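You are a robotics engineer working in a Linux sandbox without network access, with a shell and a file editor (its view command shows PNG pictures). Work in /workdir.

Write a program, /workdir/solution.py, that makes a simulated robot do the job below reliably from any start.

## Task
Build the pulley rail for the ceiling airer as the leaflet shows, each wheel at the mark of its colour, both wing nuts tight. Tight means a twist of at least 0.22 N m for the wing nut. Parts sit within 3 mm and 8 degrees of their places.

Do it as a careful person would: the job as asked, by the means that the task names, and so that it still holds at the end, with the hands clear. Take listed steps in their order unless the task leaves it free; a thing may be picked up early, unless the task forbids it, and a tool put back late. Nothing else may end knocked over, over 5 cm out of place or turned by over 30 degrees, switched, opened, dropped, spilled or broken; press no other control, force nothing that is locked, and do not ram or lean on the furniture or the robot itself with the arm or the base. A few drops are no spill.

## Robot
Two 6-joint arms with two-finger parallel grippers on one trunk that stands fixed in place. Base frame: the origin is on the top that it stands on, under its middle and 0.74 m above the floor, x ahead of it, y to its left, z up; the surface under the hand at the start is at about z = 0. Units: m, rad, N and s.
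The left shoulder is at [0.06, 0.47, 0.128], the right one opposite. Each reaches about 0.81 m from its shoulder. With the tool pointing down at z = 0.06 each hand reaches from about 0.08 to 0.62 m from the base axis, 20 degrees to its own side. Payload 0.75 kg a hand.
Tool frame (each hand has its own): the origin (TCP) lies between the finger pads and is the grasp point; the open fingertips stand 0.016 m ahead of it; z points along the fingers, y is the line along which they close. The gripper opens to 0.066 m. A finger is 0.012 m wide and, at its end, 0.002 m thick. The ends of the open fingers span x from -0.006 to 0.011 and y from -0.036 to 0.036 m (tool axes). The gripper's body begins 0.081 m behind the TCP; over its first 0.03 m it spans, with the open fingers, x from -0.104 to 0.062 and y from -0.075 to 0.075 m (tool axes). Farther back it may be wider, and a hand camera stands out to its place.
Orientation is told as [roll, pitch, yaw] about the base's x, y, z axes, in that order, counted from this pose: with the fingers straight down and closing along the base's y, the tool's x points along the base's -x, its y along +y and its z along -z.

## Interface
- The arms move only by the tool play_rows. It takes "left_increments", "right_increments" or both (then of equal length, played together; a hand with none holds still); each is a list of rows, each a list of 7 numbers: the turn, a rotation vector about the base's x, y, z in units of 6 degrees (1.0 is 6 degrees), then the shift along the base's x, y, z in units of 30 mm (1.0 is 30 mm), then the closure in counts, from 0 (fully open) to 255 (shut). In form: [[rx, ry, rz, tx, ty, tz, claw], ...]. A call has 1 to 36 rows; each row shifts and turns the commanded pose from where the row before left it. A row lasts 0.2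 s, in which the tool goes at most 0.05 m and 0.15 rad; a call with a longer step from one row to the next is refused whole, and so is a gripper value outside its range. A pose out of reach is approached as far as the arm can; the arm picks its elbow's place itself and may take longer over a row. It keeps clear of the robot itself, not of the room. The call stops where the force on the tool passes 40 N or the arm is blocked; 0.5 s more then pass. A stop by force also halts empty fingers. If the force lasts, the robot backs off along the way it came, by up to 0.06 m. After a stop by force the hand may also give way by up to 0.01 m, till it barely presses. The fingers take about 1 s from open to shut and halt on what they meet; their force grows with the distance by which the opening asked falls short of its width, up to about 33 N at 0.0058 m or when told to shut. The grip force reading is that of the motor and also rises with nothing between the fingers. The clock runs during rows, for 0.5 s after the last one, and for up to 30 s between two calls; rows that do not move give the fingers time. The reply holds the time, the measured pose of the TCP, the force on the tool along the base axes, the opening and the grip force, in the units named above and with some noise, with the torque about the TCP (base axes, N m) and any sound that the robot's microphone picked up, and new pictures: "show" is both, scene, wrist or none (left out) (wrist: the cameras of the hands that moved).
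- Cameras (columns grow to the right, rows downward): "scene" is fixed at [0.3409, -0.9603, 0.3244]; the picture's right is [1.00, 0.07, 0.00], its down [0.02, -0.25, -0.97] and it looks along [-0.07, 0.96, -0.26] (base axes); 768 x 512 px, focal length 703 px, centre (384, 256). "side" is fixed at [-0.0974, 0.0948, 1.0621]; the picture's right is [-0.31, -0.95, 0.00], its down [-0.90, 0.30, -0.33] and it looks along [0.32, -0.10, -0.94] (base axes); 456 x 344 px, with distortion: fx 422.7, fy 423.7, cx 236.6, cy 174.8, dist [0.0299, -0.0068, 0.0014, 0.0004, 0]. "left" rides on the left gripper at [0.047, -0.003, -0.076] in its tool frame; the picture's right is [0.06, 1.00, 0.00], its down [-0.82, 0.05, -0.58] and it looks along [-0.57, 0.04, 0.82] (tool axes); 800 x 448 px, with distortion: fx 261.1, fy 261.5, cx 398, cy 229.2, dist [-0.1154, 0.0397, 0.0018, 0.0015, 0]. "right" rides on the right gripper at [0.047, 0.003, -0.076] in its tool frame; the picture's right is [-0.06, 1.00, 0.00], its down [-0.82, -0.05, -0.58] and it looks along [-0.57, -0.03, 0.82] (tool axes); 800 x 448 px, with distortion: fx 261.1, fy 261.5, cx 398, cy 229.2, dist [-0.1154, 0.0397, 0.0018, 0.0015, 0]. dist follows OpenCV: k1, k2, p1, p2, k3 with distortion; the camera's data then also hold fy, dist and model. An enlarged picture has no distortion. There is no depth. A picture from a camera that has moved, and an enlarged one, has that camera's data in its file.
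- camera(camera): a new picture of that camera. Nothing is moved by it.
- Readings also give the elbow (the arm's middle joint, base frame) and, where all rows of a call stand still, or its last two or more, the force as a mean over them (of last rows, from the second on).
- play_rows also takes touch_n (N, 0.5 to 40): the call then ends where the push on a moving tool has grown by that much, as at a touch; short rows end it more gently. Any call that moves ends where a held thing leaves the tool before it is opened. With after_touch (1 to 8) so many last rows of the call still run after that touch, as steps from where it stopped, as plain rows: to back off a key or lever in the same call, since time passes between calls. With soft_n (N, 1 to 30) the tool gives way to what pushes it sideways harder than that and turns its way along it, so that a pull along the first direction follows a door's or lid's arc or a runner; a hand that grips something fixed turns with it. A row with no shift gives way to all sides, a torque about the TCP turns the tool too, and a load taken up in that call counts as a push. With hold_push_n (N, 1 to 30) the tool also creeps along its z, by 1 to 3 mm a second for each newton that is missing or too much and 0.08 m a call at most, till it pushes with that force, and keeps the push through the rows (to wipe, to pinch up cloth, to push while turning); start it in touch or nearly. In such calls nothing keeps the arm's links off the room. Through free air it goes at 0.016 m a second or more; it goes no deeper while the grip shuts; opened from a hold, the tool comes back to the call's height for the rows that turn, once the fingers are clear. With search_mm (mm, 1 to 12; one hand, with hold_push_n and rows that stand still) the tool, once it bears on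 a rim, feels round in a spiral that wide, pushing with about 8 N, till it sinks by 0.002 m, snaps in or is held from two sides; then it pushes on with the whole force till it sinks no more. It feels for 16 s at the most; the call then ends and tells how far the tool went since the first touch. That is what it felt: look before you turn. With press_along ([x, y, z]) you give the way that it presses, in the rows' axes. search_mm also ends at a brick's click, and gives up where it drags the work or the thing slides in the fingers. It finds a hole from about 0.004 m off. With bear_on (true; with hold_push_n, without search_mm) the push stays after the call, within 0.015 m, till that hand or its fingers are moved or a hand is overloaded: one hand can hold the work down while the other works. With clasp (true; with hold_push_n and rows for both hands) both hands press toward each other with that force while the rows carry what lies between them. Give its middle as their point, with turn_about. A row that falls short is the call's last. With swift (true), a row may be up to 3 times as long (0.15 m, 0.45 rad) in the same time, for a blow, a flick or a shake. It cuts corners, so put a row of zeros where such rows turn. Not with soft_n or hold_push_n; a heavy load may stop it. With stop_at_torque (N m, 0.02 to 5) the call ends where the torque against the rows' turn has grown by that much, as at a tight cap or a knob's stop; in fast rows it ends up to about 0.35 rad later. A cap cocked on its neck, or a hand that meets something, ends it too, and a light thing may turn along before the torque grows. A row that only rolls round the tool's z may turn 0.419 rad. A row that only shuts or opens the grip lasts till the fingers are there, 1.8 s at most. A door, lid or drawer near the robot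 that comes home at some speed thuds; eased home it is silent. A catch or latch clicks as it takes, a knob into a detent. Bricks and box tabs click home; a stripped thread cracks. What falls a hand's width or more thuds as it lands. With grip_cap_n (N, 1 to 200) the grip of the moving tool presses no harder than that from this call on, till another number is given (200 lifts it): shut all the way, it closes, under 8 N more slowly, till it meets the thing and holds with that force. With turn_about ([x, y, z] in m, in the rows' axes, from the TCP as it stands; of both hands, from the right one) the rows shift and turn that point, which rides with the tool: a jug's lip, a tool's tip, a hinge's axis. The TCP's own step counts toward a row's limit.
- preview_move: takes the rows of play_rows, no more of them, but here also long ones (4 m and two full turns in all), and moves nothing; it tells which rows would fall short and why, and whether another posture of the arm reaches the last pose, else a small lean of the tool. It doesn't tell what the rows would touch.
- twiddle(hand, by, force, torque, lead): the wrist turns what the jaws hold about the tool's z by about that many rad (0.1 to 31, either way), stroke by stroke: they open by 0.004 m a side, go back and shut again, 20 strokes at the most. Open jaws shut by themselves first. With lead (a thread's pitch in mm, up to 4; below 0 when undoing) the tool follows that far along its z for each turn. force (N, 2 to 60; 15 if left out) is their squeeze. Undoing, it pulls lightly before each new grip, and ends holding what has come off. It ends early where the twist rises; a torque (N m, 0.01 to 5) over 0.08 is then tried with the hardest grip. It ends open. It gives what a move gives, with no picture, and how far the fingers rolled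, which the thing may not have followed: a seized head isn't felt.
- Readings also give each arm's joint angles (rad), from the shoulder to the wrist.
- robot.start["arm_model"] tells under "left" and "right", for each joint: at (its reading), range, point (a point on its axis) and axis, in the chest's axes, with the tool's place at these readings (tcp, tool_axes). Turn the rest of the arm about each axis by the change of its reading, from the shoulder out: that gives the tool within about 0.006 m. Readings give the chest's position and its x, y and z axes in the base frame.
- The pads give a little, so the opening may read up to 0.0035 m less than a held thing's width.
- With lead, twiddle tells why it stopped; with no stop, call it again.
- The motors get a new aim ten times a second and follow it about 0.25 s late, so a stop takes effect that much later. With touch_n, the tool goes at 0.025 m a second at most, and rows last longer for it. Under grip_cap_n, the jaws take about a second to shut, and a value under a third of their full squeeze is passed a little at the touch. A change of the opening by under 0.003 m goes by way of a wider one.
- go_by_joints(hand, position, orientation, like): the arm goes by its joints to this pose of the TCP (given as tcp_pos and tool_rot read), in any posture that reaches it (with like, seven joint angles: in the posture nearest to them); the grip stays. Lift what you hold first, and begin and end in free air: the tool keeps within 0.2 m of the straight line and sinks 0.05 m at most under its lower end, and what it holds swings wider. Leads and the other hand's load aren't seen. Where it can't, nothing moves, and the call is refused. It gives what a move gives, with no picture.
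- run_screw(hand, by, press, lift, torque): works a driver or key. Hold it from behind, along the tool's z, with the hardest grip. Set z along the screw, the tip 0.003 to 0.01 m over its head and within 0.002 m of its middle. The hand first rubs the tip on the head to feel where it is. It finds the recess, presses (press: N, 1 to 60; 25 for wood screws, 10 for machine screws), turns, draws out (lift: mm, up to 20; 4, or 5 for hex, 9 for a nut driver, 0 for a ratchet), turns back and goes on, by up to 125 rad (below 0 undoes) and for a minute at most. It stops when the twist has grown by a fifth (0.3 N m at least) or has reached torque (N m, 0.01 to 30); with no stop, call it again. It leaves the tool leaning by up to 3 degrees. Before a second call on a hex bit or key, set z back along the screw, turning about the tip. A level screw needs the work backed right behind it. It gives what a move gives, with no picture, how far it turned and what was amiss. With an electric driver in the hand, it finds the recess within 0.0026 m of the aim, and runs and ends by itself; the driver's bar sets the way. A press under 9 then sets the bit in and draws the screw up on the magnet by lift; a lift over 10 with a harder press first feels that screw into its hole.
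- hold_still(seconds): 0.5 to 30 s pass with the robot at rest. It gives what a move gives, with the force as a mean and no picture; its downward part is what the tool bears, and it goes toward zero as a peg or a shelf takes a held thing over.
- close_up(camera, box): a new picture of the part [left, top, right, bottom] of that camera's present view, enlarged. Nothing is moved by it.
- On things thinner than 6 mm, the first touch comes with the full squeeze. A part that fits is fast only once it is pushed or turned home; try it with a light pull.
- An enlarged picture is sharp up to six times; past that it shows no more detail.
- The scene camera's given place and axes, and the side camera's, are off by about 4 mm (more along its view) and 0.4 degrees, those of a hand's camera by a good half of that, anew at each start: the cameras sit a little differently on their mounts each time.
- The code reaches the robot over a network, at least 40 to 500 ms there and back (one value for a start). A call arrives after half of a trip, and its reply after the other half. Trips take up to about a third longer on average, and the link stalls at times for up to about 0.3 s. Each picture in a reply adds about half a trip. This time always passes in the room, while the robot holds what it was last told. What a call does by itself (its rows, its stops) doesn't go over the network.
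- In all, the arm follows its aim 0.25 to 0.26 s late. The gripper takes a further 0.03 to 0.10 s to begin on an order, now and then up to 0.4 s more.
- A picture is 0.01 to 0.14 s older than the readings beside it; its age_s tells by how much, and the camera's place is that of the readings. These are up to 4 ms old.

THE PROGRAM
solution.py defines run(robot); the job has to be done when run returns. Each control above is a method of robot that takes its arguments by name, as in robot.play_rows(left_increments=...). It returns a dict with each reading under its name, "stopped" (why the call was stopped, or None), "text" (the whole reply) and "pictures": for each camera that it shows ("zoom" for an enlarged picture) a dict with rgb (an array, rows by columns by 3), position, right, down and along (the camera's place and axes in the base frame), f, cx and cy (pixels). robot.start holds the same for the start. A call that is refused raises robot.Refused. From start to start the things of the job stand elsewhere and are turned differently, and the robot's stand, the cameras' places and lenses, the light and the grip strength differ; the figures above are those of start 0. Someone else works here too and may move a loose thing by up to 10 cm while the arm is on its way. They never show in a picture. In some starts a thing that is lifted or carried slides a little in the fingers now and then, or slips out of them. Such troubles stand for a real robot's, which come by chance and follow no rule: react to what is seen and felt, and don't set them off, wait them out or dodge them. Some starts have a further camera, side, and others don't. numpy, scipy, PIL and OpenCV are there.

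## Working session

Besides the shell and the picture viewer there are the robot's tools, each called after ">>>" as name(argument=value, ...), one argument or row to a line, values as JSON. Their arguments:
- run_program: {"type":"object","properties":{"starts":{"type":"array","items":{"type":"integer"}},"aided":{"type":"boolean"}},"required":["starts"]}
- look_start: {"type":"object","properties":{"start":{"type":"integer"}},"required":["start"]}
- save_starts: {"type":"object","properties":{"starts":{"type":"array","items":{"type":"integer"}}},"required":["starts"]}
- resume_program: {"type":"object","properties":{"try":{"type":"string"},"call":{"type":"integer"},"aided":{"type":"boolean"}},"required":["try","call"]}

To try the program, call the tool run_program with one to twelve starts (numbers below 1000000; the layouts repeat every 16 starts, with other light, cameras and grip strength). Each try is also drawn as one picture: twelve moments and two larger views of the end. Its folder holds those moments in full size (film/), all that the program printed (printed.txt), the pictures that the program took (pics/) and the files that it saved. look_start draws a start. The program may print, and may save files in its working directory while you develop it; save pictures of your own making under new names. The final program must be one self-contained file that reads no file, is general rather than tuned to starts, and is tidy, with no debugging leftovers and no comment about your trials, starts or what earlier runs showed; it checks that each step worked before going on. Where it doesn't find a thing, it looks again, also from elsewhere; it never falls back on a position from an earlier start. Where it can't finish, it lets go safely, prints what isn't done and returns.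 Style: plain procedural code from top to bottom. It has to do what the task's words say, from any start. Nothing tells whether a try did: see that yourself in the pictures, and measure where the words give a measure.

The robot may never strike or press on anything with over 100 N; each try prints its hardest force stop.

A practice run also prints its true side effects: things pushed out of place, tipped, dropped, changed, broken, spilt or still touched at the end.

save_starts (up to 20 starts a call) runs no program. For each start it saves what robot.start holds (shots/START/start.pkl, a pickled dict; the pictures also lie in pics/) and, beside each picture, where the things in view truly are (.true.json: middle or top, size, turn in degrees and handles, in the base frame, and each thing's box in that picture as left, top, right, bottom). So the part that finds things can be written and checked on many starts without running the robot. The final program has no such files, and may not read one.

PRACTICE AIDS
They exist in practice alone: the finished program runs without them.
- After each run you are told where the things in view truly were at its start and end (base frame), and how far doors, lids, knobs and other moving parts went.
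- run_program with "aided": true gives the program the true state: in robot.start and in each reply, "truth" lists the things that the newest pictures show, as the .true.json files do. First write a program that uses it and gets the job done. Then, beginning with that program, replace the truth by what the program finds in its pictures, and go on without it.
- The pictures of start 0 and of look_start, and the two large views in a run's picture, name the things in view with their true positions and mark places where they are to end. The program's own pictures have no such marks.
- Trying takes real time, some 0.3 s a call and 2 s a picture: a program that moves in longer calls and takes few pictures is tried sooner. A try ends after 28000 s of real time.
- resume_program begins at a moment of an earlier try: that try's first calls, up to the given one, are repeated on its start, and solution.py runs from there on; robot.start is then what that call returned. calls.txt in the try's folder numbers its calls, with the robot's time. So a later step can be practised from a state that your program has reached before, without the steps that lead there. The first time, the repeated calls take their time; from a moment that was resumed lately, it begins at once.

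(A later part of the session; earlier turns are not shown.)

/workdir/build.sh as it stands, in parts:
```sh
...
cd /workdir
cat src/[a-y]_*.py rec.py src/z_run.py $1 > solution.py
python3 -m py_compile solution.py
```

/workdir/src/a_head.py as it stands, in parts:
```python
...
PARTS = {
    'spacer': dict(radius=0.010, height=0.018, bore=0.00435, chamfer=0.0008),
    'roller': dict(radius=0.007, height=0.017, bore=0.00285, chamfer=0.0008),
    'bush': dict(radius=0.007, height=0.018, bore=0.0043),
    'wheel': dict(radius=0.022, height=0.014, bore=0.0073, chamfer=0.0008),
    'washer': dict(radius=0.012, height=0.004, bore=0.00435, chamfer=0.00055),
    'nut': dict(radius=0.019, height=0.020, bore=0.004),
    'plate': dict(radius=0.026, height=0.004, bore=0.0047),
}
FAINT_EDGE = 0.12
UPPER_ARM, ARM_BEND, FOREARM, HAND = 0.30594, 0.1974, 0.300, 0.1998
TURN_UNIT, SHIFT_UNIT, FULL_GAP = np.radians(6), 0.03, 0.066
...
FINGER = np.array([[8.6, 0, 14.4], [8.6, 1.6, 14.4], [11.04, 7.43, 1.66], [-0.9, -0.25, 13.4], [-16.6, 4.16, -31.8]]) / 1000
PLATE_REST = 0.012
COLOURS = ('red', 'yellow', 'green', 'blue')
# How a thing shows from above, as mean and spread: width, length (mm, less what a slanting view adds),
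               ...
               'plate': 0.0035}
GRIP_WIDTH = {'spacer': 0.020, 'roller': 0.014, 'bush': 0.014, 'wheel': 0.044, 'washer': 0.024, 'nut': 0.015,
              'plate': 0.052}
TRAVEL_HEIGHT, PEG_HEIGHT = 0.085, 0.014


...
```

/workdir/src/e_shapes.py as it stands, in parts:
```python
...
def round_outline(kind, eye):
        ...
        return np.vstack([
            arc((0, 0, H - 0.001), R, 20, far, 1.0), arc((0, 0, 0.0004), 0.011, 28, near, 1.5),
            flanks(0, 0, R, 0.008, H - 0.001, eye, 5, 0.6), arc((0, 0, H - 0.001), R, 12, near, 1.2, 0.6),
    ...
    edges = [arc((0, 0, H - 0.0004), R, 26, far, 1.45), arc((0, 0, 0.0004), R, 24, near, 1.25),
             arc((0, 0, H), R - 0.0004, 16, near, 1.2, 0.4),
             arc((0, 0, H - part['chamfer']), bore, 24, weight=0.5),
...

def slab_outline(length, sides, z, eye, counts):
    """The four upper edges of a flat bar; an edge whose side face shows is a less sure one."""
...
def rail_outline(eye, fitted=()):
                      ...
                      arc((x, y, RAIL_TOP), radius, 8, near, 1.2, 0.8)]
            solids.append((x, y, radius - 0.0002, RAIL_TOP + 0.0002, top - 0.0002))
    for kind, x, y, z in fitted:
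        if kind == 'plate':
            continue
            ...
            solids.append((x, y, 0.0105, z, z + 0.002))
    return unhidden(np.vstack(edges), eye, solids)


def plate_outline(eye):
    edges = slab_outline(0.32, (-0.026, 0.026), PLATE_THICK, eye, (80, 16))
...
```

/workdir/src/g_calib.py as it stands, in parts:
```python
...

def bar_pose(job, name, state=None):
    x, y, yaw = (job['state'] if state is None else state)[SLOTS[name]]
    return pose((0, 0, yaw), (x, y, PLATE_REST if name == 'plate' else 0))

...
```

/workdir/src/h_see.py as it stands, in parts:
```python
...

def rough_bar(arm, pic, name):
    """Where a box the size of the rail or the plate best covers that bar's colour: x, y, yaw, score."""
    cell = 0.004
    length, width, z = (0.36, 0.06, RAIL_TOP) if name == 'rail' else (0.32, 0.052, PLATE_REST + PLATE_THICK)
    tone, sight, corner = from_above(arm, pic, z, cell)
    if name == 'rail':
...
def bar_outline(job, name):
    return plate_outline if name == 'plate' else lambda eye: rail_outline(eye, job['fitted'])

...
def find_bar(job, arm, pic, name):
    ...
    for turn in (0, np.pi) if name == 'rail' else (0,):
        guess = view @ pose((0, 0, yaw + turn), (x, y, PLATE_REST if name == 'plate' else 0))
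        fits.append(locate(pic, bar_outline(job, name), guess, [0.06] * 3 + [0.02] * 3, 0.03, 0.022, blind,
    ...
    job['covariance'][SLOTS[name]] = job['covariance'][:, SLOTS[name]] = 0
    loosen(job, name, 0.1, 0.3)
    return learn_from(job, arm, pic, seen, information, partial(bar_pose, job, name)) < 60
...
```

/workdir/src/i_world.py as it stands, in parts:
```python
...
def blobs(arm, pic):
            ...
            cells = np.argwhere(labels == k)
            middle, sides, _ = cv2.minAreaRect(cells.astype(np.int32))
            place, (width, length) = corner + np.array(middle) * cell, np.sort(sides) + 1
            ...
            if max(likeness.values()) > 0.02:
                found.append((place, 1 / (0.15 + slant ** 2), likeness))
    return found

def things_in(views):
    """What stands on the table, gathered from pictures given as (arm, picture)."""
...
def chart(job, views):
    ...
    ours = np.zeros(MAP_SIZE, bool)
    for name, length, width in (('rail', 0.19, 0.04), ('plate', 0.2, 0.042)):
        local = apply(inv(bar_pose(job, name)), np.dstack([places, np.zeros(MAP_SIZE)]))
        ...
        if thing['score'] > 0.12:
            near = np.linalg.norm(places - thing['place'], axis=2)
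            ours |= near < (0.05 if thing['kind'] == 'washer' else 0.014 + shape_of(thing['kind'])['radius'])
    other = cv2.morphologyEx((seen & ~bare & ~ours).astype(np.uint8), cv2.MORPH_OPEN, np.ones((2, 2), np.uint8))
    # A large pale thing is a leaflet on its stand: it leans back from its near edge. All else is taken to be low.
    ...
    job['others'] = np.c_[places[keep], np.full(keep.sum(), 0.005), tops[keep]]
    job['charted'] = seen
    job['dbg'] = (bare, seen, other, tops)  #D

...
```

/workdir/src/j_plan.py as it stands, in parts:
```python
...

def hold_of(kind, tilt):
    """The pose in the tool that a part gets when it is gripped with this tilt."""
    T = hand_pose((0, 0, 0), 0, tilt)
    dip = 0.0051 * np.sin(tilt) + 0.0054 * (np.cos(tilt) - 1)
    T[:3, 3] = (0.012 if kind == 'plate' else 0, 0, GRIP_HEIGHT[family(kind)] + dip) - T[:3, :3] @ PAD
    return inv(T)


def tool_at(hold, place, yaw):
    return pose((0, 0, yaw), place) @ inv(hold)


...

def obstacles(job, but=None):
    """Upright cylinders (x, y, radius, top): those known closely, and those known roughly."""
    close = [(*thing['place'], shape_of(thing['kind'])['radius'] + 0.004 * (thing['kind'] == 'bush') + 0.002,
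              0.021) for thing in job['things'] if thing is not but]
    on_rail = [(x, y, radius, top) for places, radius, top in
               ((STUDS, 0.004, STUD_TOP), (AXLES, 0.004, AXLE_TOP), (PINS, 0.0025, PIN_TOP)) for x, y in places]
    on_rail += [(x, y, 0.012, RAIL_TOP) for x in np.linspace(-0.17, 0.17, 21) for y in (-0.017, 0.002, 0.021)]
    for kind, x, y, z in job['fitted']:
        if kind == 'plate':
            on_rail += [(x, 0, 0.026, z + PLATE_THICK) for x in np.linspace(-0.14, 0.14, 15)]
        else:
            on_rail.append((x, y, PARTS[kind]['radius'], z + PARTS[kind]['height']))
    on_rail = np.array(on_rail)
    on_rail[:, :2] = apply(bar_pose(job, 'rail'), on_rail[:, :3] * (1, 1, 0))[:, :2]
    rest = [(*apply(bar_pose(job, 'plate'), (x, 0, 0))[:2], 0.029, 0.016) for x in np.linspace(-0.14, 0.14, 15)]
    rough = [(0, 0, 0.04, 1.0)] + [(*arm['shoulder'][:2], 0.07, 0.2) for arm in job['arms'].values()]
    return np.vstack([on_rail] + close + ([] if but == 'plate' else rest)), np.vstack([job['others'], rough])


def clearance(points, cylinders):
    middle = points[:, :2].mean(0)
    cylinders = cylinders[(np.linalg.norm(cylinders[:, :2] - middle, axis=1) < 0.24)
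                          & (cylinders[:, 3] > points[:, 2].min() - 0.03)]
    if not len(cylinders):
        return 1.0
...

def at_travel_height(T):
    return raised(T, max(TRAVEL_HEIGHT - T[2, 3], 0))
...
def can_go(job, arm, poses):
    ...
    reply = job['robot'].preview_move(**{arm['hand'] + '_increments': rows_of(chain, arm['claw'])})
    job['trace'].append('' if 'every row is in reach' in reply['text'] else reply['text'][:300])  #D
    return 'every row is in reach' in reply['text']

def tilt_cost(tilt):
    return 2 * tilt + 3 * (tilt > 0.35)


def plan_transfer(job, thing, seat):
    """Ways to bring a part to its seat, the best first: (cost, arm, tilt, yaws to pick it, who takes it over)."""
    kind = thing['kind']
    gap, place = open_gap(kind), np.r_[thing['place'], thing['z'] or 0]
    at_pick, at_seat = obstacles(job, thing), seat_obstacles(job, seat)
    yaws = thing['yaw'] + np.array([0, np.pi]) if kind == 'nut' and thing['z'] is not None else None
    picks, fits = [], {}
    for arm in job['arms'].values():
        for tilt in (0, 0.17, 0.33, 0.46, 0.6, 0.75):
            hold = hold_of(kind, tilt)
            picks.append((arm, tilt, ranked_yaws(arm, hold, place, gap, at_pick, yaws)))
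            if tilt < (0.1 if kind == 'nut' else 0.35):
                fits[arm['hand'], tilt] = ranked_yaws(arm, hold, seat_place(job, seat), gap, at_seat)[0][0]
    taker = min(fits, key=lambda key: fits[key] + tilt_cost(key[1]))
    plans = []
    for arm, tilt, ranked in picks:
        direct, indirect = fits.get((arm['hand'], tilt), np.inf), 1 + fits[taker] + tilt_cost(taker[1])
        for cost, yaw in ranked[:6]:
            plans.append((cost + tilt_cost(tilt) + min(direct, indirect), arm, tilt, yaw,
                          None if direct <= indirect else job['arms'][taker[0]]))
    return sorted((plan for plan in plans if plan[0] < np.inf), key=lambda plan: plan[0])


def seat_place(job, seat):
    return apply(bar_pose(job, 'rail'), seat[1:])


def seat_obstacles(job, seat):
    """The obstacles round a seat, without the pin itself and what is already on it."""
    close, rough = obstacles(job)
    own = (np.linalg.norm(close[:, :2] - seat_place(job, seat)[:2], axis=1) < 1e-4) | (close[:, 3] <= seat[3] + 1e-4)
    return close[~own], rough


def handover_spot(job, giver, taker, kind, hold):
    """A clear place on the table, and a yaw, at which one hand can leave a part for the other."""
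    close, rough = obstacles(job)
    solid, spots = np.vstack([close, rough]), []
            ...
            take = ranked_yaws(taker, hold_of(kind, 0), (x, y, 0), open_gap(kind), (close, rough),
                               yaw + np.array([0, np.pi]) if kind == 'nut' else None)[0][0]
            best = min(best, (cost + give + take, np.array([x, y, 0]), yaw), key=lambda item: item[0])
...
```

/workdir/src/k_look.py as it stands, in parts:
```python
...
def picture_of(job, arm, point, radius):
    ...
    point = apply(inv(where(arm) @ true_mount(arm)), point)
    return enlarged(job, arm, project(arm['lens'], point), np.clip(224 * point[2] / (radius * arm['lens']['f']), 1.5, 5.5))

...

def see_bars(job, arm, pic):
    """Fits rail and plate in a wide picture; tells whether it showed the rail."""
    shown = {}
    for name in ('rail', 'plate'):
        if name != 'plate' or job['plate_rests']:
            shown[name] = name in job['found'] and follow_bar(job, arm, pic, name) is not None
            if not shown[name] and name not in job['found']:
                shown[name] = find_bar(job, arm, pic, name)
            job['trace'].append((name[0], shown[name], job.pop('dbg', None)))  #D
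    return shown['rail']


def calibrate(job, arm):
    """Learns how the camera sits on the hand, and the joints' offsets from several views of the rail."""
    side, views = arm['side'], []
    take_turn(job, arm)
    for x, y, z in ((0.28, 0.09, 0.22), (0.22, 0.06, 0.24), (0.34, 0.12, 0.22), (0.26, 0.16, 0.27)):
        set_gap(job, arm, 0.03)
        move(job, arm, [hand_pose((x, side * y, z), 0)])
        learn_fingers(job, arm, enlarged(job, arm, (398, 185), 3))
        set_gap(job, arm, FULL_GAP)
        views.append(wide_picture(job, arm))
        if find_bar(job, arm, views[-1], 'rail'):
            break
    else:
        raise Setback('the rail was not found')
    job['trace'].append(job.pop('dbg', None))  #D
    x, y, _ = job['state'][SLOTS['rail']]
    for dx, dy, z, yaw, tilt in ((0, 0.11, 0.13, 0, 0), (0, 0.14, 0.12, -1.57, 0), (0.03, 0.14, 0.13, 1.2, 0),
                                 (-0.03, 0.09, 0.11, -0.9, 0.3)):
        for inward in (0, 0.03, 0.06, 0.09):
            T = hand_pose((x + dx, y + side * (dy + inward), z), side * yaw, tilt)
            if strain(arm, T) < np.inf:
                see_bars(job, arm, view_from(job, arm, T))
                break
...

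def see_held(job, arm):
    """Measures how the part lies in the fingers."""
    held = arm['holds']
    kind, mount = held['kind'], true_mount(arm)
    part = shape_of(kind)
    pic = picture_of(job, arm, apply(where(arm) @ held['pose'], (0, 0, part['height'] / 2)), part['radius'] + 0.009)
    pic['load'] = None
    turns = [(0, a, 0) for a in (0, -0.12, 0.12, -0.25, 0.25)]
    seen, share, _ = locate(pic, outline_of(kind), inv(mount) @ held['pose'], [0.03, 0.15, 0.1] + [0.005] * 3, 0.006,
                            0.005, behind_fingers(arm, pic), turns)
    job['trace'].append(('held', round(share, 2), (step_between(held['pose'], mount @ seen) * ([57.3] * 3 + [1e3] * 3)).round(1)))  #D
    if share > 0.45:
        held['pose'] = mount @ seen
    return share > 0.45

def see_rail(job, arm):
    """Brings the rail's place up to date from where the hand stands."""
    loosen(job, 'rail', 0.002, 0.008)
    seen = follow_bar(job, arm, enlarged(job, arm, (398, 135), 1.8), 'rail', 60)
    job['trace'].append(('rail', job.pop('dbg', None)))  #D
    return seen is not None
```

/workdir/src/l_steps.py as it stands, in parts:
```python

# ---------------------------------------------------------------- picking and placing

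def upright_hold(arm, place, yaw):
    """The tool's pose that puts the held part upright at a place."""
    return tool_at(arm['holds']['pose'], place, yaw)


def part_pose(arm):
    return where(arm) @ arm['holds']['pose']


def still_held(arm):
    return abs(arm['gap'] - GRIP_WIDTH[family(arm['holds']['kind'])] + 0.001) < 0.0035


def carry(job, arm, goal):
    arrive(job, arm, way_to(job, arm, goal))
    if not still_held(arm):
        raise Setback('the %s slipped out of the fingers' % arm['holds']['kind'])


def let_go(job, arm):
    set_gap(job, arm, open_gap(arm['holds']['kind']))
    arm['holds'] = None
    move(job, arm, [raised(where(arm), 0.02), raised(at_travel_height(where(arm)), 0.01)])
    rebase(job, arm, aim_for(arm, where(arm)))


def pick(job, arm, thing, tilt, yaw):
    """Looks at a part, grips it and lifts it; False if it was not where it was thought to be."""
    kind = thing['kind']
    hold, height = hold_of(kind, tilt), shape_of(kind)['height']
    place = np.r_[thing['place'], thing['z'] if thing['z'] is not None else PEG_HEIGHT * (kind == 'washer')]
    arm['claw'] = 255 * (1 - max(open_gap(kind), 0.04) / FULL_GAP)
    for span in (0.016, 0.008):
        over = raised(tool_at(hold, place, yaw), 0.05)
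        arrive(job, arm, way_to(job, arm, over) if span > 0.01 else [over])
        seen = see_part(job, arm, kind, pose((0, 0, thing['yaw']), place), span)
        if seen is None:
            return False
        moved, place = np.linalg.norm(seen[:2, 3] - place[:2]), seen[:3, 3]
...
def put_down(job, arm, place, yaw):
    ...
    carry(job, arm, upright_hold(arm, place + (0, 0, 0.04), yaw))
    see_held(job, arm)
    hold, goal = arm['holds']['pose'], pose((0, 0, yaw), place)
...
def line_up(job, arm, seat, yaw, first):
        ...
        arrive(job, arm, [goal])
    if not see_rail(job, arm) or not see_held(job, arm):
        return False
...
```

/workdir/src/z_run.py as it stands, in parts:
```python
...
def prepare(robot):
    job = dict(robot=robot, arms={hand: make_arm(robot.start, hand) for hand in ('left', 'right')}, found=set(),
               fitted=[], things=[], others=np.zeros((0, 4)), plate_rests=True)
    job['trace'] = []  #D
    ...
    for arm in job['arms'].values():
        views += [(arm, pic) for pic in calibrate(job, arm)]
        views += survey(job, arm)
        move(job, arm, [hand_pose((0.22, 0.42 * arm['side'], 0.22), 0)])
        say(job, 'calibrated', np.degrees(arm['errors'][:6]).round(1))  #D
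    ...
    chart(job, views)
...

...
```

View /workdir/tmp/m.png

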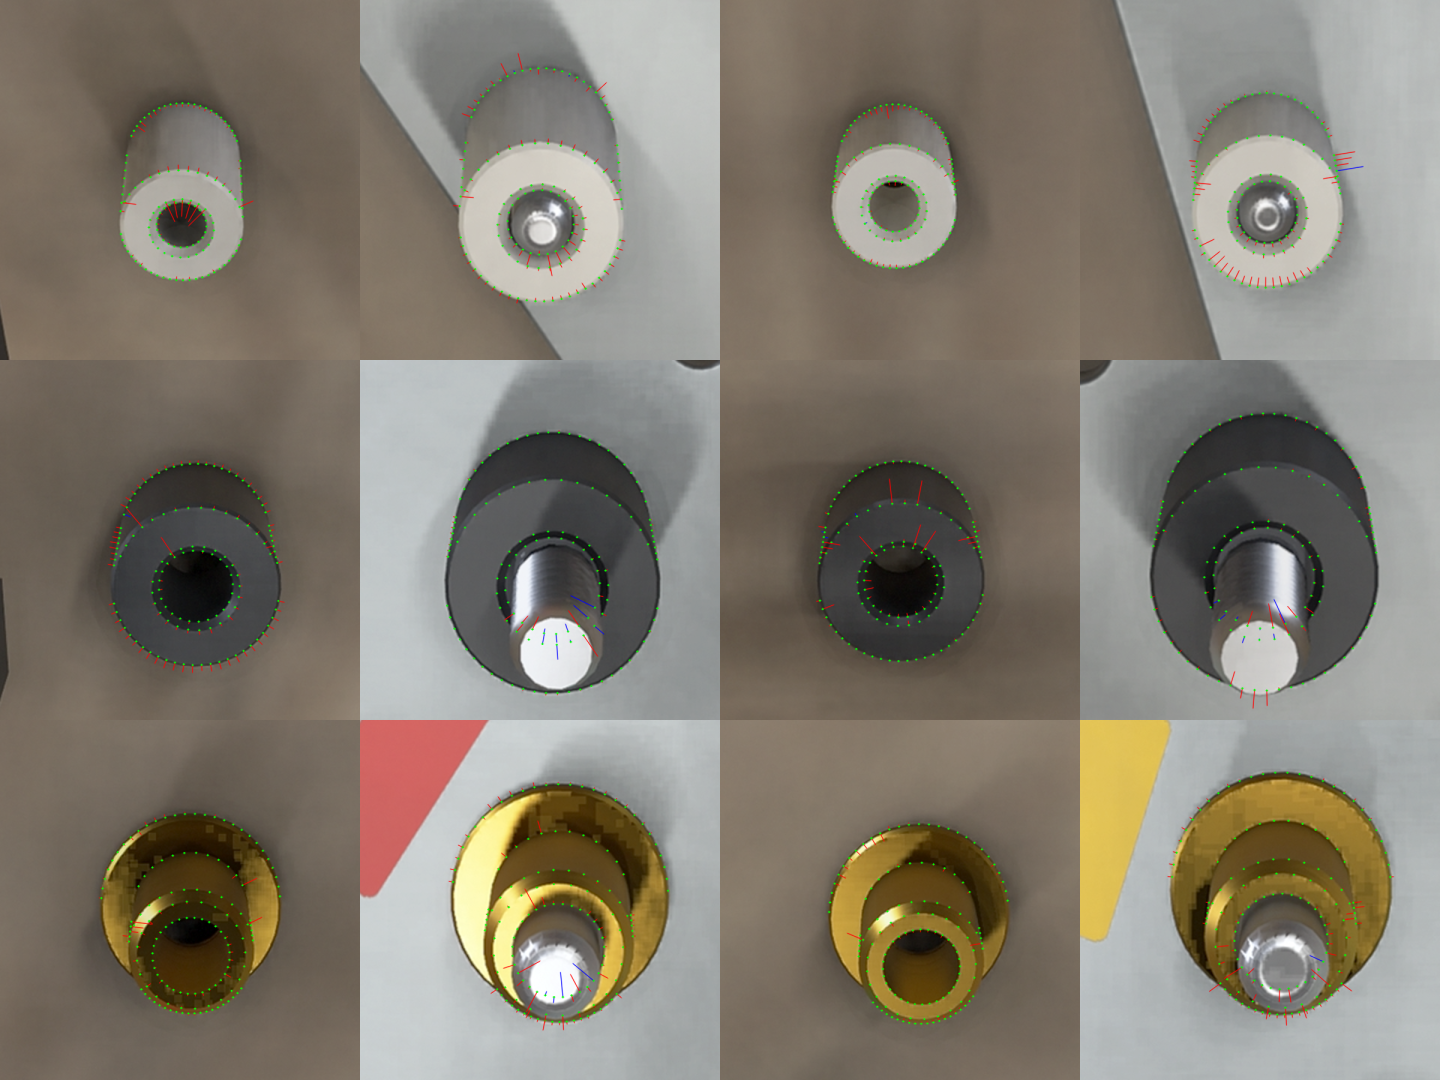

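```bash
cd /workdir && python3 - <<'E'
from ed import *
import re
sub('a_head.py',"'spacer': dict(radius=0.010, height=0.018, bore=0.00435, chamfer=0.0008)","'spacer': dict(radius=0.00997, height=0.018, bore=0.0044, chamfer=0.0008)")
sub('a_head.py',"'roller': dict(radius=0.007, height=0.017, bore=0.00285","'roller': dict(radius=0.00674, height=0.017, bore=0.00275")
sub('a_head.py',"'bush': dict(radius=0.007, height=0.018, bore=0.0043)","'bush': dict(radius=0.00696, height=0.0179, bore=0.00426)")
sub('a_head.py',"'nut': dict(radius=0.019, height=0.020, bore=0.004)","'nut': dict(radius=0.0195, height=0.020, bore=0.00454)")
sub('a_head.py',"FAINT_EDGE = 0.12\n","""HUB_RADIUS, HUB_HEIGHT = 0.0083, 0.0103
WING = np.array([(6.56, 10.3), (11.05, 19.0), (16.75, 20.0), (18.3, 18.45), (19.45, 13.2), (8.8, 0)]) / 1000
FAINT_EDGE = 0.12
""")
sub('a_head.py',"PLATE_REST = 0.012\n","PLATE_REST, PLATE_SEAT, WASHER_SEAT, NUT_SEAT = 0.012, 0.023, 0.027, 0.031\n")
sub('a_head.py',"'roller': 0.014, 'bush': 0.014, 'wheel': 0.044, 'washer': 0.024, 'nut': 0.015,","'roller': 0.0135, 'bush': 0.014, 'wheel': 0.044, 'washer': 0.024, 'nut': 0.0166,")
sub('e_shapes.py',"0.011, 28, near, 1.5)","0.01093, 28, near, 1.5)")
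sub('e_shapes.py',"arc((0, 0, H), R - 0.0004, 16, near, 1.2, 0.4)","arc((0, 0, H - 0.0002), R - 0.0002, 16, near, 1.2, 0.3)")
sub('e_shapes.py',"def slab_outline(",'''def nut_outline(eye):
    """The rims of a wing nut's hub and the silhouettes of its wings, which stand along x."""
    def flat(points):
        return (100 * (points[:, :2] - eye[:2]) / (eye[2] - points[:, 2:3])).astype(np.float32)
    top, wings = (0, 0, HUB_HEIGHT), []
    hub = np.vstack([arc(top, HUB_RADIUS - 0.00033, 48), arc(top, PARTS['nut']['bore'], 32),
                     arc((0, 0, 0.0004), HUB_RADIUS, 16, np.arctan2(eye[1], eye[0]), 1.25, 0.5)])
    for s in (1, -1):
        corners = np.array([(s * x, y, z) for x, z in WING for y in (-0.0015, 0.0015)])
        rim = corners[cv2.convexHull(flat(corners), returnPoints=False)[:, 0]]
        hub = hub[[cv2.pointPolygonTest(flat(rim), point.tolist(), True) < -0.3 for point in flat(hub)]]
        wings += [line(a, b, 1 + int(np.linalg.norm(b - a) / 0.0018), 0.8) for a, b in zip(rim, np.roll(rim, -1, 0))]
    wings = np.vstack(wings)
    wings = wings[(np.abs(wings[:, 0]) > HUB_RADIUS + 0.0005) | (wings[:, 2] > HUB_HEIGHT + 0.001)]
    return np.vstack([hub, unhidden(wings, eye, [(0, 0, HUB_RADIUS - 0.0003, 0, HUB_HEIGHT - 0.0003)])])


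def slab_outline(''')
sub('e_shapes.py',"""            solids.append((x, y, radius - 0.0002, RAIL_TOP + 0.0002, top - 0.0002))
""","""            solids.append((x, y, radius - 0.0002, RAIL_TOP + 0.0002, top - 0.0002))
    edges += [arc((x, y, STUD_TOP), 0.003, 16) for x, y in STUDS]
""")
sub('e_shapes.py',"""    return unhidden(np.vstack(edges), eye, solids)


def plate_outline""","""    edges = unhidden(np.vstack(edges), eye, solids)
    if any(seat[0] == 'plate' for seat in fitted):
        for z in (PLATE_SEAT, WASHER_SEAT):
            through = edges[:, :2] + (eye[:2] - edges[:, :2]) * (z - edges[:, 2:3]) / (eye[2] - edges[:, 2:3])
            edges = edges[(edges[:, 2] > z) | (np.abs(through) > (0.1615, 0.0275)).any(1)]
    return edges


def plate_outline""")
setdef('e_shapes.py','plate_outline','''
def plate_outline(eye, seated=False):
    edges = slab_outline(0.32, (-0.026, 0.026), PLATE_THICK, eye, (80, 16))
    edges += [arc((x, 0, PLATE_THICK), PLATE_HOLE, 16) for x, _ in (AXLES if seated else AXLES + STUDS)]
    return unhidden(np.vstack(edges), eye, [(x, y, 0.0036, PLATE_THICK, 0.007) for x, y in AXLES if seated])
''')
# filter
sub('g_calib.py',"    return pose((0, 0, yaw), (x, y, PLATE_REST if name == 'plate' else 0))","    return pose((0, 0, yaw), (x, y, bar_level(job, name)))")
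sub('g_calib.py',"def bar_pose(job",'''def plate_is_on(job):
    return any(seat[0] == 'plate' for seat in job['fitted'])


def bar_level(job, name):
    return 0.0 if name == 'rail' else PLATE_SEAT if plate_is_on(job) else PLATE_REST


def bar_pose(job''')
setdef('g_calib.py','loosen','''
def loosen(job, names, shift, turn):
    """Allows for these bars having been pushed together."""
    for a in names:
        for b in names:
            job['covariance'][SLOTS[a], SLOTS[b]] += np.diag(np.square([shift, shift, turn]))


def tie(job, name, other):
    """Has one bar lie right over or under the other, within the play of the plate's holes."""
    state, P, a, b = job['state'], job['covariance'], SLOTS[name], SLOTS[other]
    state[a] = state[b] + (0, 0, np.pi * round((state[a][2] - state[b][2]) / np.pi))
    P[a] = P[b]
    P[:, a] = P[:, b]
    loosen(job, [name], 0.0005, 0.003)
''')
sub('h_see.py',"    loosen(job, name, 0.1, 0.3)","    loosen(job, [name], 0.1, 0.3)")
sub('h_see.py',"    return plate_outline if name == 'plate' else lambda eye: rail_outline(eye, job['fitted'])","    return partial(plate_outline, seated=plate_is_on(job)) if name == 'plate' else partial(rail_outline, fitted=job['fitted'])")
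sub('h_see.py',"(x, y, PLATE_REST if name == 'plate' else 0))","(x, y, bar_level(job, name)))")
sub('h_see.py',"def rough_bar(arm, pic, name):","def rough_bar(arm, pic, name, z):")
sub('h_see.py',"    length, width, z = (0.36, 0.06, RAIL_TOP) if name == 'rail' else (0.32, 0.052, PLATE_REST + PLATE_THICK)\n","    length, width = (0.36, 0.06) if name == 'rail' else (0.32, 0.052)\n")
sub('h_see.py',"rough_bar(arm, pic, name)\n    if","rough_bar(arm, pic, name, bar_level(job, name) + PLATE_THICK)\n    if")
E
python3 - <<'E'
import pickle
s=pickle.load(open('/workdir/shots/0/start.pkl','rb'))
print([(j['range'] if isinstance(j,dict) else j) for j in s['arm_model']['left']['range']], s['arm_model']['left']['point'][-1], s['arm_model']['left']['axis'][-1], s['arm_model']['left']['tcp'])
E
```

```text
[[-3.05433, 3.05433], [-1.81514, 1.22173], [0.0, 0.0], [0.03491, 3.10669], [-3.05433, 3.05433], [-1.8326, 2.19911], [-3.05433, 3.05433]] [0.3466, 0.0664, 0.172] [0.0141, -0.0183, 0.9997] [0.3454, 0.0681, 0.0771]
```

```bash
cd /workdir && python3 - <<'E'
from ed import *
setdef('j_plan.py','hold_of','''
def hold_of(kind, tilt):
    """The pose in the tool that a part gets when it is gripped with this tilt.

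    A nut lies on the axis that the tool rolls about; the plate is gripped beside its middle, clear of the rollers."""
    T = hand_pose((0, 0, 0), 0, tilt)
    dip = (((FINGER - PAD) @ T[:3, :3].T)[:, 2]).min() + FINGER[0, 2] - PAD[2]
    ahead = {'plate': 0.012, 'nut': -PAD[0]}.get(kind, 0)
    T[:3, 3] = (ahead, 0, GRIP_HEIGHT[family(kind)] - dip) - T[:3, :3] @ PAD
    return inv(T)
''')
setdef('j_plan.py','obstacles','''
def obstacles(job, but=None):
    """Upright cylinders (x, y, radius, top): those known closely, and those known roughly."""
    close = []
    for thing in job['things']:
        kind = thing['kind']
        if thing is not but and kind == 'plate':
            along = np.array([np.cos(thing['yaw']), np.sin(thing['yaw'])])
            close += [(*(thing['place'] + x * along), 0.029, 0.016) for x in np.linspace(-0.14, 0.14, 15)]
        elif thing is not but:
            close.append((*thing['place'], shape_of(kind)['radius'] + 0.004 * (kind == 'bush') + 0.002, 0.021))
    on_rail = [(x, y, radius, top) for places, radius, top in
               ((STUDS, 0.004, STUD_TOP), (AXLES, 0.004, AXLE_TOP), (PINS, 0.0025, PIN_TOP)) for x, y in places]
    on_rail += [(x, y, 0.012, RAIL_TOP) for x in np.linspace(-0.17, 0.17, 21) for y in (-0.017, 0.002, 0.021)]
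    for kind, x, y, z in job['fitted']:
        if kind == 'plate':
            on_rail += [(x, 0, 0.026, z + PLATE_THICK) for x in np.linspace(-0.14, 0.14, 15)]
        else:
            on_rail.append((x, y, PARTS[kind]['radius'], z + PARTS[kind]['height']))
    on_rail = np.array(on_rail)
    on_rail[:, :2] = apply(bar_pose(job, 'rail'), on_rail[:, :3] * (1, 1, 0))[:, :2]
    rough = [(0, 0, 0.04, 1.0)] + [(*arm['shoulder'][:2], 0.07, 0.2) for arm in job['arms'].values()]
    return np.vstack([on_rail] + close + job['stands']), np.vstack([job['others'], rough])
''')
sub('j_plan.py',"def at_travel_height(T):",'''def grip_yaws(arm, kind, yaw):
    """The yaws that suit a part which stands at this yaw: across a nut's hub, along the plate away from the shoulder."""
    if kind == 'plate':
        return [yaw + np.pi * (np.sin(yaw) * arm['side'] > 0)]
    return [yaw, yaw + np.pi] if kind == 'nut' else None


def at_travel_height(T):''')
setdef('j_plan.py','tilt_cost','''
def tilt_cost(tilt):
    return 2 * abs(tilt) + 3 * (tilt > 0.35) + 0.2 * (tilt < 0)


def seat_yaws(job, arm, hold, seat):
    """The yaws with which the arm can bring a part to its seat, as (cost, yaw), the best first."""
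    yaws = grip_yaws(arm, 'plate', job['state'][SLOTS['rail']][2]) if seat[0] == 'plate' else None
    place = seat_pose(job, seat)[:3, 3]
    close, rough = obstacles(job)
    own = (np.linalg.norm(close[:, :2] - place[:2], axis=1) < 1e-4) | (close[:, 3] <= seat[3] + 1e-4)
    return ranked_yaws(arm, hold, place, open_gap(seat[0]), (close[~own], rough), yaws)
''')
setdef('j_plan.py','plan_transfer','''
def plan_transfer(job, thing, seat):
    """Ways to bring a part to its seat, the best first: (cost, arm, tilt, yaw to pick it, who takes it over)."""
    kind, around = thing['kind'], obstacles(job, thing)
    picks, fits = [], {}
    for arm in job['arms'].values():
        for tilt in TILTS:
            hold = hold_of(kind, tilt)
            picks.append((arm, tilt, ranked_yaws(arm, hold, np.r_[thing['place'], thing['z']], open_gap(kind), around,
                                                 grip_yaws(arm, kind, thing['yaw']))))
            if abs(tilt) < {'nut': 0.1, 'plate': 0.5}.get(kind, 0.35):
                fits[arm['hand'], tilt] = seat_yaws(job, arm, hold, seat)[0][0]
    taker = min(fits, key=lambda key: fits[key] + tilt_cost(key[1]))
    indirect = np.inf if kind == 'plate' else 1 + fits[taker] + tilt_cost(taker[1])
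    plans = []
    for arm, tilt, ranked in picks:
        direct = fits.get((arm['hand'], tilt), np.inf)
        plans += [(cost + tilt_cost(tilt) + min(direct, indirect), arm, tilt, yaw,
                   None if direct <= indirect else job['arms'][taker[0]]) for cost, yaw in ranked]
    return sorted((plan for plan in plans if plan[0] < np.inf), key=lambda plan: plan[0])


def feasible_plan(job, thing, seat):
    """The best of these ways in which the robot keeps clear of itself."""
    plans = plan_transfer(job, thing, seat)
    for _ in range(40):
        if not plans:
            break
        cost, arm, tilt, yaw, taker = plans[0]
        take_turn(job, arm)
        grasp = tool_at(hold_of(thing['kind'], tilt), np.r_[thing['place'], thing['z']], yaw)
        if can_go(job, arm, way_to(job, arm, grasp)):
            say(job, thing['kind'], thing['place'].round(3), arm['hand'], tilt, round(np.degrees(yaw)), round(cost, 2), 'over' if taker else '')  #D
            return arm, tilt, yaw, taker
        plans = [plan for plan in plans if plan[1] is not arm or plan[2] != tilt or abs(wrap(plan[3] - yaw)) > 0.6]
    raise Setback('the %s is out of reach' % thing['kind'])
''')
setdef('j_plan.py','seat_place','''
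def seat_pose(job, seat, turn=0.0, z=None):
    """Where a part belongs, turned about its pin; with z, the same at that height."""
    return bar_pose(job, 'rail') @ pose((0, 0, turn), (seat[1], seat[2], seat[3] if z is None else z))
''')
setdef('j_plan.py','seat_obstacles','')
sub('j_plan.py',"""                               yaw + np.array([0, np.pi]) if kind == 'nut' else None)[0][0]""","""                               grip_yaws(taker, kind, yaw))[0][0]""")
sub('j_plan.py',"""'' if 'every row is in reach' in reply['text'] else reply['text'][:300])""","""'' if 'every row is in reach' in reply['text'] else 'no')""")
sub('a_head.py',"TRAVEL_HEIGHT, PEG_HEIGHT = 0.085, 0.014\n","TILTS = (0, 0.17, 0.33, 0.46, 0.6, 0.75, -0.17, -0.33)\nTRAVEL_HEIGHT, PEG_HEIGHT = 0.085, 0.014\n")
# blobs carry a yaw
sub('h_see.py',"middle, sides, _ = cv2.minAreaRect(cells.astype(np.int32))","middle, sides, angle = cv2.minAreaRect(cells.astype(np.int32))")
sub('h_see.py',"found.append((place, 1 / (0.15 + slant ** 2), likeness))","found.append((place, 1 / (0.15 + slant ** 2), likeness, np.radians(angle + 90 * (sides[0] < sides[1]))))") if False else None
E
grep -n "def blobs" src/*; grep -n "minAreaRect" src/*
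```

```text
src/i_world.py:7:def blobs(arm, pic):
src/i_world.py:26:            middle, sides, _ = cv2.minAreaRect(cells.astype(np.int32))Traceback (most recent call last):
  File "<stdin>", line 105, in <module>
  File "/workdir/ed.py", line 2, in sub
    s=open('/workdir/src/'+f).read(); assert s.count(a)==1,(f,a,s.count(a)); open('/workdir/src/'+f,'w').write(s.replace(a,b))
                                             ^^^^^^^^^^^^^
AssertionError: ('h_see.py', 'middle, sides, _ = cv2.minAreaRect(cells.astype(np.int32))', 0)
```

```bash
cd /workdir && python3 - <<'E'
from ed import *
sub('i_world.py',"""            middle, sides, _ = cv2.minAreaRect(cells.astype(np.int32))
""","""            middle, sides, angle = cv2.minAreaRect(cells.astype(np.int32))
""")
sub('i_world.py',"found.append((place, 1 / (0.15 + slant ** 2), likeness))","found.append((place, 1 / (0.15 + slant ** 2), likeness, np.radians(angle + 90 * (sides[0] < sides[1]))))")
setdef('i_world.py','things_in','''
def things_in(job, views):
    """What stands on the table, gathered from pictures given as (arm, picture)."""
    groups = []
    for blob in sorted((blob for view in views for blob in blobs(*view)), key=lambda blob: -blob[1]):
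        group = next((group for group in groups if np.linalg.norm(group[0][0] - blob[0]) < 0.016), None)
        groups.append([blob]) if group is None else group.append(blob)
    things = []
    for group in groups:
        weights = np.array([blob[1] for blob in group])
        scores = {kind: weights @ [blob[2].get(kind, 0) for blob in group] / (weights.sum() + 1) for kind in LOOKS}
        kind, place = max(scores, key=scores.get), weights @ [blob[0] for blob in group] / weights.sum()
        on_rail = (np.abs(apply(inv(bar_pose(job, 'rail')), np.r_[place, 0])[:2]) < (0.18, 0.03)).all()
        if scores[kind] > 0.07 and not on_rail:
            things.append(dict(kind=kind, score=scores[kind], place=place, yaw=group[0][3],
                               z=PEG_HEIGHT * (kind == 'washer')))
    if not plate_is_on(job):
        x, y, yaw = job['state'][SLOTS['plate']]
        things.append(dict(kind='plate', score=1.0, place=np.array([x, y]), yaw=yaw, z=PLATE_REST))
    return things


def stands_of(job):
    """The plate's rest and the washers' holder, as obstacles."""
    rest = [(x, y, 0.012, PLATE_REST) for x in (-0.1, 0.1) for y in (-0.03, -0.015, 0, 0.015, 0.03)]
    rest += [(x, 0, 0.024, 0.004) for x in np.linspace(-0.16, 0.16, 17)]
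    stands = [(*apply(bar_pose(job, 'plate'), (x, y, 0))[:2], radius, top) for x, y, radius, top in rest]
    for thing in likeliest(job, 'washer', 2):
        stands += [(*thing['place'], 0.036, 0.004), (*thing['place'], 0.003, 0.018)]
    return stands


def likeliest(job, kind, count):
    return sorted((thing for thing in job['things'] if thing['kind'] == kind), key=lambda thing: -thing['score'])[:count]
''')
sub('i_world.py',"""    for name, length, width in (('rail', 0.19, 0.04), ('plate', 0.2, 0.042)):""","""    for name, length, width in (('rail', 0.19, 0.045), ('plate', 0.2, 0.042)):""")
sub('i_world.py',"""            near = np.linalg.norm(places - thing['place'], axis=2)
            ours |= near < (0.05 if thing['kind'] == 'washer' else 0.014 + shape_of(thing['kind'])['radius'])
""","""            ours |= np.linalg.norm(places - thing['place'], axis=2) < 0.014 + shape_of(thing['kind'])['radius']
    for x, y, radius, _ in job['stands']:
        ours |= np.linalg.norm(places - (x, y), axis=2) < 0.014 + radius
""")
sub('i_world.py',"    job['charted'] = seen\n","")
sub('k_look.py',"arm['lens']['f']), 1.5, 5.5))","arm['lens']['f']), 1.15, 5.5))")
setdef('k_look.py','see_bars','''
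def see_bars(job, arm, pic):
    """Fits rail and plate in a wide picture."""
    for name in ('plate',) if plate_is_on(job) else ('rail', 'plate'):
        if name in job['found']:
            shown = follow_bar(job, arm, pic, name) is not None
        else:
            shown = find_bar(job, arm, pic, name)
        job['trace'].append((name[0], shown, job.pop('dbg', None)))  #D


def seek_rail(job, arm):
    """Looks for the rail from above, wherever it may be; under the plate it is found by the plate."""
    name = 'plate' if plate_is_on(job) else 'rail'
    take_turn(job, arm)
    for x, y, z in ((0.28, 0.09, 0.22), (0.22, 0.06, 0.24), (0.34, 0.12, 0.22), (0.26, 0.16, 0.27)):
        pic = view_from(job, arm, hand_pose((x, arm['side'] * y, z), 0))
        shown = find_bar(job, arm, pic, name)
        job['trace'].append((name[0], shown, job.pop('dbg', None)))  #D
        if shown:
            if name == 'plate':
                tie(job, 'rail', 'plate')
            return pic
    raise Setback('the rail was not found')
''')
setdef('k_look.py','calibrate','''
def calibrate(job, arm):
    """Learns how the camera sits on the hand, and the joints' offsets from several views of the rail."""
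    side = arm['side']
    take_turn(job, arm)
    set_gap(job, arm, 0.03)
    for x, y in ((0.28, 0.09), (0.22, 0.2), (0.34, 0.2)):
        move(job, arm, [hand_pose((x, side * y, 0.22), 0)])
        if learn_fingers(job, arm, enlarged(job, arm, (398, 185), 3)):
            break
    set_gap(job, arm, FULL_GAP)
    first = seek_rail(job, arm)
    x, y, _ = job['state'][SLOTS['rail']]
    for dx, dy, z, yaw, tilt in ((0, 0.11, 0.13, 0, 0), (0, 0.14, 0.12, -1.57, 0), (0.03, 0.14, 0.13, 1.2, 0),
                                 (-0.03, 0.09, 0.11, -0.9, 0.3)):
        for inward in (0, 0.03, 0.06, 0.09):
            T = hand_pose((x + dx, y + side * (dy + inward), z), side * yaw, tilt)
            if strain(arm, T) < np.inf:
                see_bars(job, arm, view_from(job, arm, T))
                break
    return [(arm, first)]
''')
setdef('k_look.py','see_part','''
def part_picture(job, arm, kind, T, margin):
    part = shape_of(kind)
    return picture_of(job, arm, apply(T, (0, 0, part['height'] / 2)), 0.16 if kind == 'plate' else part['radius'] + margin)


def see_part(job, arm, kind, T, span, pic=None):
    """The pose of a part that stands upright within span of the pose T, or None."""
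    pic = pic or part_picture(job, arm, kind, T, 0.006 + span)
    camera = true_camera(arm, pic)
    yaws = {'nut': np.arange(-1.5, 1.6, 0.2), 'plate': (-0.04, -0.02, 0, 0.02, 0.04)}.get(kind, (0,))
    depth = 0.016 if kind == 'washer' else span / 2 + 0.002
    seen, share, _ = locate(pic, outline_of(kind), inv(camera) @ T, [0.02, 0.02, 3] + [span] * 2 + [0.012], span, depth,
                            behind_fingers(arm, pic), [(0, 0, yaw) for yaw in yaws])
    seen = camera @ seen
    job['trace'].append(('see', round(share, 2), ((seen - T)[:3, 3] * 1e3).round(1), np.degrees(seen[:2, 2]).round(1)))  #D
    return seen if share > 0.5 and seen[2, 2] > 0.995 else None


def update_thing(job, arm, thing, span):
    """Looks closely at a thing on the table and corrects its place; tells whether it is there."""
    kind = thing['kind']
    seen = see_part(job, arm, kind, thing_pose(thing), span)
    if seen is None:
        return False
    if kind == 'washer':
        thing['z'] = PEG_HEIGHT * (seen[2, 3] > PEG_HEIGHT / 2)
    if abs(seen[2, 3] - thing['z']) > 0.006:
        return False
    eye = (where(arm) @ true_mount(arm))[:3, 3]
    thing['place'] = (eye + (seen[:3, 3] - eye) * (thing['z'] - eye[2]) / (seen[2, 3] - eye[2]))[:2]
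    thing['yaw'] = np.arctan2(seen[1, 0], seen[0, 0])
    return True


def thing_pose(thing, yaw=None):
    return pose((0, 0, thing['yaw'] if yaw is None else yaw), np.r_[thing['place'], thing['z']])
''')
setdef('k_look.py','see_held','''
def see_held(job, arm):
    """Measures how the part lies in the fingers."""
    held, mount = arm['holds'], true_mount(arm)
    pic = dict(part_picture(job, arm, held['kind'], where(arm) @ held['pose'], 0.009), load=None)
    turns = [(0, k * (0.025 if held['kind'] == 'plate' else 0.12), 0) for k in range(-3, 4)]
    seen, share, _ = locate(pic, outline_of(held['kind']), inv(mount) @ held['pose'], [0.03, 0.15, 0.1] + [0.005] * 3,
                            0.006, 0.005, behind_fingers(arm, pic), turns)
    job['trace'].append(('held', round(share, 2), (step_between(held['pose'], mount @ seen) * ([57.3] * 3 + [1e3] * 3)).round(1)))  #D
    if share > 0.45:
        held['pose'] = mount @ seen
    return share > 0.45
''')
setdef('k_look.py','see_rail','''
def see_rail(job, arm):
    """Brings the rail's place up to date from where the hand stands; returns the picture, or None."""
    covered, long_load = plate_is_on(job), arm['holds'] and arm['holds']['kind'] == 'plate'
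    loosen(job, ['rail', 'plate'] if covered else ['rail'], 0.002, 0.008)
    pic = enlarged(job, arm, (398, 135), 1.15 if long_load else 1.8)
    seen = follow_bar(job, arm, pic, 'plate' if covered else 'rail', 40)
    job['trace'].append(('rail', job.pop('dbg', None)))  #D
    if covered and seen is not None:
        loosen(job, ['rail'], 0.0003, 0.001)
        follow_bar(job, arm, pic, 'rail', 20)
        job['trace'].append(('under', job.pop('dbg', None), ((bar_pose(job, 'plate') - bar_pose(job, 'rail'))[:2, 3] * 1e3).round(1)))  #D
    return None if seen is None else pic
''')
open('src/l_steps.py','w').write('''
# ---------------------------------------------------------------- picking and placing

def part_pose(arm):
    return where(arm) @ arm['holds']['pose']


def still_held(arm):
    return abs(arm['gap'] - GRIP_WIDTH[family(arm['holds']['kind'])] + 0.001) < 0.0035


def carry(job, arm, goal, far=True):
    """Brings the held part to a pose."""
    T = goal @ inv(arm['holds']['pose'])
    arrive(job, arm, way_to(job, arm, T) if far else [T])
    if not still_held(arm):
        raise Setback('the %s slipped out of the fingers' % arm['holds']['kind'])


def let_go(job, arm):
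    held, arm['holds'] = arm['holds'], None
    set_gap(job, arm, open_gap(held['kind']))
    if held['kind'] == 'plate':
        arm['sag'] = held['sag']
    move(job, arm, [raised(where(arm), 0.02), raised(at_travel_height(where(arm)), 0.01)])
    rebase(job, arm, aim_for(arm, where(arm)))


def lever_of(kind):
    return 0.145 if kind == 'plate' else 0.01


def pick(job, arm, thing, tilt, yaw):
    """Looks at a part, grips it and lifts it; False if it stands so that another grip has to be chosen."""
    kind, hold = thing['kind'], hold_of(thing['kind'], tilt)
    arm['claw'] = 255 * (1 - max(open_gap(kind), 0.04) / FULL_GAP)
    for span in (0.016, 0.008):
        before = thing_pose(thing, yaw)
        over = raised(before @ inv(hold), 0.05)
        arrive(job, arm, way_to(job, arm, over) if span > 0.01 else [over])
        if not update_thing(job, arm, thing, span):
            job['things'] = [other for other in job['things'] if other is not thing]
            raise Setback('the %s is not where it was' % kind)
        turn = wrap(thing['yaw'] - yaw, np.pi) * (kind in ('nut', 'plate'))
        if abs(turn) > 0.3:
            return False
        yaw += turn
        if np.linalg.norm(thing['place'] - before[:2, 3]) < 0.004 and abs(turn) < 0.02:
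            break
        if span > 0.01 and False:  #D
            pass  #D
    goal, lever = thing_pose(thing, yaw), min(lever_of(kind), 0.04)
    arm['claw'] = 255 * (1 - open_gap(kind) / FULL_GAP)
    settle(job, arm, hold, raised(goal, shape_of(kind)['height'] + 0.007 - GRIP_HEIGHT[family(kind)]), 0.001, lever)
    for _ in range(2):
        touched = lower(job, arm, hold, goal, lever, touch_n=7)
        above = (where(arm) @ hold - goal)[2, 3]
        job['trace'].append(('at', ((where(arm) @ hold - goal)[:3, 3] * 1e3).round(1)))  #D
        if touched or above < 0.001:
            break
    if above > 0.003:
        raise Setback('something is in the way of the fingers at the %s' % kind)
    set_gap(job, arm, 0)
    arm['holds'] = dict(kind=kind, pose=inv(where(arm)) @ goal, sag=arm['sag'])
    job['things'] = [other for other in job['things'] if other is not thing]
    job['trace'].append(('gap', arm['gap']))  #D
    if not still_held(arm):
        let_go(job, arm)
        raise Setback('the %s was not gripped' % kind)
    rise(job, arm, 0.04)
    if kind == 'plate':
        carry(job, arm, raised(goal, 0.05), far=False)
    return True


def put_down(job, arm, place, yaw):
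    """Stands the held part on the table."""
    kind, goal = arm['holds']['kind'], pose((0, 0, yaw), place)
    carry(job, arm, raised(goal, 0.04))
    see_held(job, arm)
    settle(job, arm, arm['holds']['pose'], raised(goal, 0.002), 0.003)
    lower(job, arm, arm['holds']['pose'], raised(goal, -0.006), step=0.0015, touch_n=4)
    job['trace'].append(('down', (part_pose(arm)[2, 3] * 1e3).round(1)))  #D
    job['things'].append(dict(kind=kind, score=1.0, place=part_pose(arm)[:2, 3], yaw=yaw, z=place[2]))
    let_go(job, arm)


def fetch(job, seat, wanted):
    """Gets a part for a seat into a hand that can fit it, by way of the table if need be."""
    kind = seat[0]
    for _ in range(6):
        likely = likeliest(job, kind, wanted)
        if not likely:
            raise Setback('no %s was found' % kind)
        thing = max(likely, key=lambda thing: thing['place'][1] + (thing['score'] == 1))
        arm, tilt, yaw, taker = feasible_plan(job, thing, seat)
        if pick(job, arm, thing, tilt, yaw):
            if taker is None:
                return arm
            put_down(job, arm, *handover_spot(job, arm, taker, kind, arm['holds']['pose']))
    raise Setback('no %s could be fetched' % kind)


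def pin_top(seat):
    return PIN_TOP if seat[1:3] in PINS else AXLE_TOP if seat[1:3] in AXLES else STUD_TOP


def line_up(job, arm, seat, turn, far):
    """Brings the held part just over its pin, by what the hand's camera shows of both.

    A part that would hide its pin is first held beside it."""
    over = partial(seat_pose, job, seat, turn, pin_top(seat) + 0.001)
    aside = {'plate': (0, 0.066 * np.sign(over()[0, 1]), 0), 'washer': (0.02, 0, 0), 'nut': (0.03, 0, 0)}.get(seat[0])
    carry(job, arm, raised(over(), 0.023) @ pose(shift=aside or (0, 0, 0)), far)
    if see_rail(job, arm) is None or not see_held(job, arm):
        return False
    if aside:
        carry(job, arm, raised(over(), 0.015), far=False)
    return settle(job, arm, arm['holds']['pose'], over(), 0.0006, lever_of(seat[0]))


def push_on(job, arm, seat, turn):
    """Slides the held part down its pin; tells whether it got to its seat."""
    goal, top = seat_pose(job, seat, turn), pin_top(seat) - seat[3]
    height, stalls = top + 0.004, 0
    while stalls < 2:
        before, entering = height, height > top - 0.003
        touched = lower(job, arm, arm['holds']['pose'], raised(goal, top - 0.006 if entering else -0.005),
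                        lever_of(seat[0]), step=0.0015 if entering else 0.003, touch_n=5 + 4 * stalls)
        height = (part_pose(arm) - goal)[2, 3]
        job['trace'].append(('Z' if touched else 'z', ((part_pose(arm) - goal)[:3, 3] * 1e3).round(1), np.degrees(rotvec(part_pose(arm) @ inv(goal))).round(1)))  #D
        if height < (0.003 if seat[0] == 'washer' else 0.0015):
            return True
        stalls += height > before - 0.002 or touched
    return False


def seat_turn(job, arm, seat):
    return seat_yaws(job, arm, arm['holds']['pose'], seat)[0][1] - job['state'][SLOTS['rail']][2]


def insert(job, arm, seat):
    kind, turn = seat[0], seat_turn(job, arm, seat)
    job['trace'].append(('turn', round(np.degrees(wrap(turn)))))  #D
    for attempt in range(5):
        if line_up(job, arm, seat, turn, attempt == 0) and push_on(job, arm, seat, turn):
            let_go(job, arm)
            job['fitted'].append((family(kind),) + seat[1:])
            if kind == 'plate':
                tie(job, 'plate', 'rail')
            pic = see_rail(job, arm)
            if kind != 'plate':
                see_part(job, arm, kind, seat_pose(job, seat), 0.004, pic)
            return
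        rise(job, arm, max(pin_top(seat) - part_pose(arm)[2, 3], 0) + 0.025)
    raise Setback('the %s does not go on its pin' % kind)
''')
s=open('src/z_run.py').read()
s=s.replace("fitted=[], things=[], others=np.zeros((0, 4)), plate_rests=True)","fitted=[], things=[], stands=[], others=np.zeros((0, 4)))")
s=s.replace("views += [(arm, pic) for pic in calibrate(job, arm)]\n        views += survey(job, arm)","views += calibrate(job, arm) + survey(job, arm)")
s=s.replace("job['things'] = things_in(views)\n","job['things'] = things_in(job, views)\n    job['stands'] = stands_of(job)\n")
s=s.replace("""in zip(job['marks'], AXLES)])""","""in zip(job['marks'], AXLES)]
            + [('plate', 0.0, 0.0, PLATE_SEAT)]
            + leftmost_first('washer', STUDS, WASHER_SEAT) + leftmost_first('nut', STUDS, NUT_SEAT))""")
open('src/z_run.py','w').write(s)
sub('l_steps.py',"        if span > 0.01 and False:  #D\n            pass  #D\n","")
E
cat > x4.py <<'E'
def run(robot):
    job=resume(robot,'014_start4/ck13.pkl')
    for t in job['things']: t['z']=PEG_HEIGHT*(t['kind']=='washer')
    x,y,yaw=job['state'][33:36]; job['things'].append(dict(kind='plate',score=1.0,place=np.array([x,y]),yaw=yaw,z=PLATE_REST)); job['stands']=stands_of(job)
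    seats=seats_of(job)
    try:
        for number,seat in list(enumerate(seats))[13:]:
            checkpoint(job,number)
            arm=fetch(job,seat,sum(o[0]==seat[0] for o in seats[number:]))
            if seat[0]=='nut':
                checkpoint(job,20); break
            insert(job,arm,seat)
    except Setback as e: say(job,'Not done',e)
E
./build.sh x4.py
```

```text
(no output)
```

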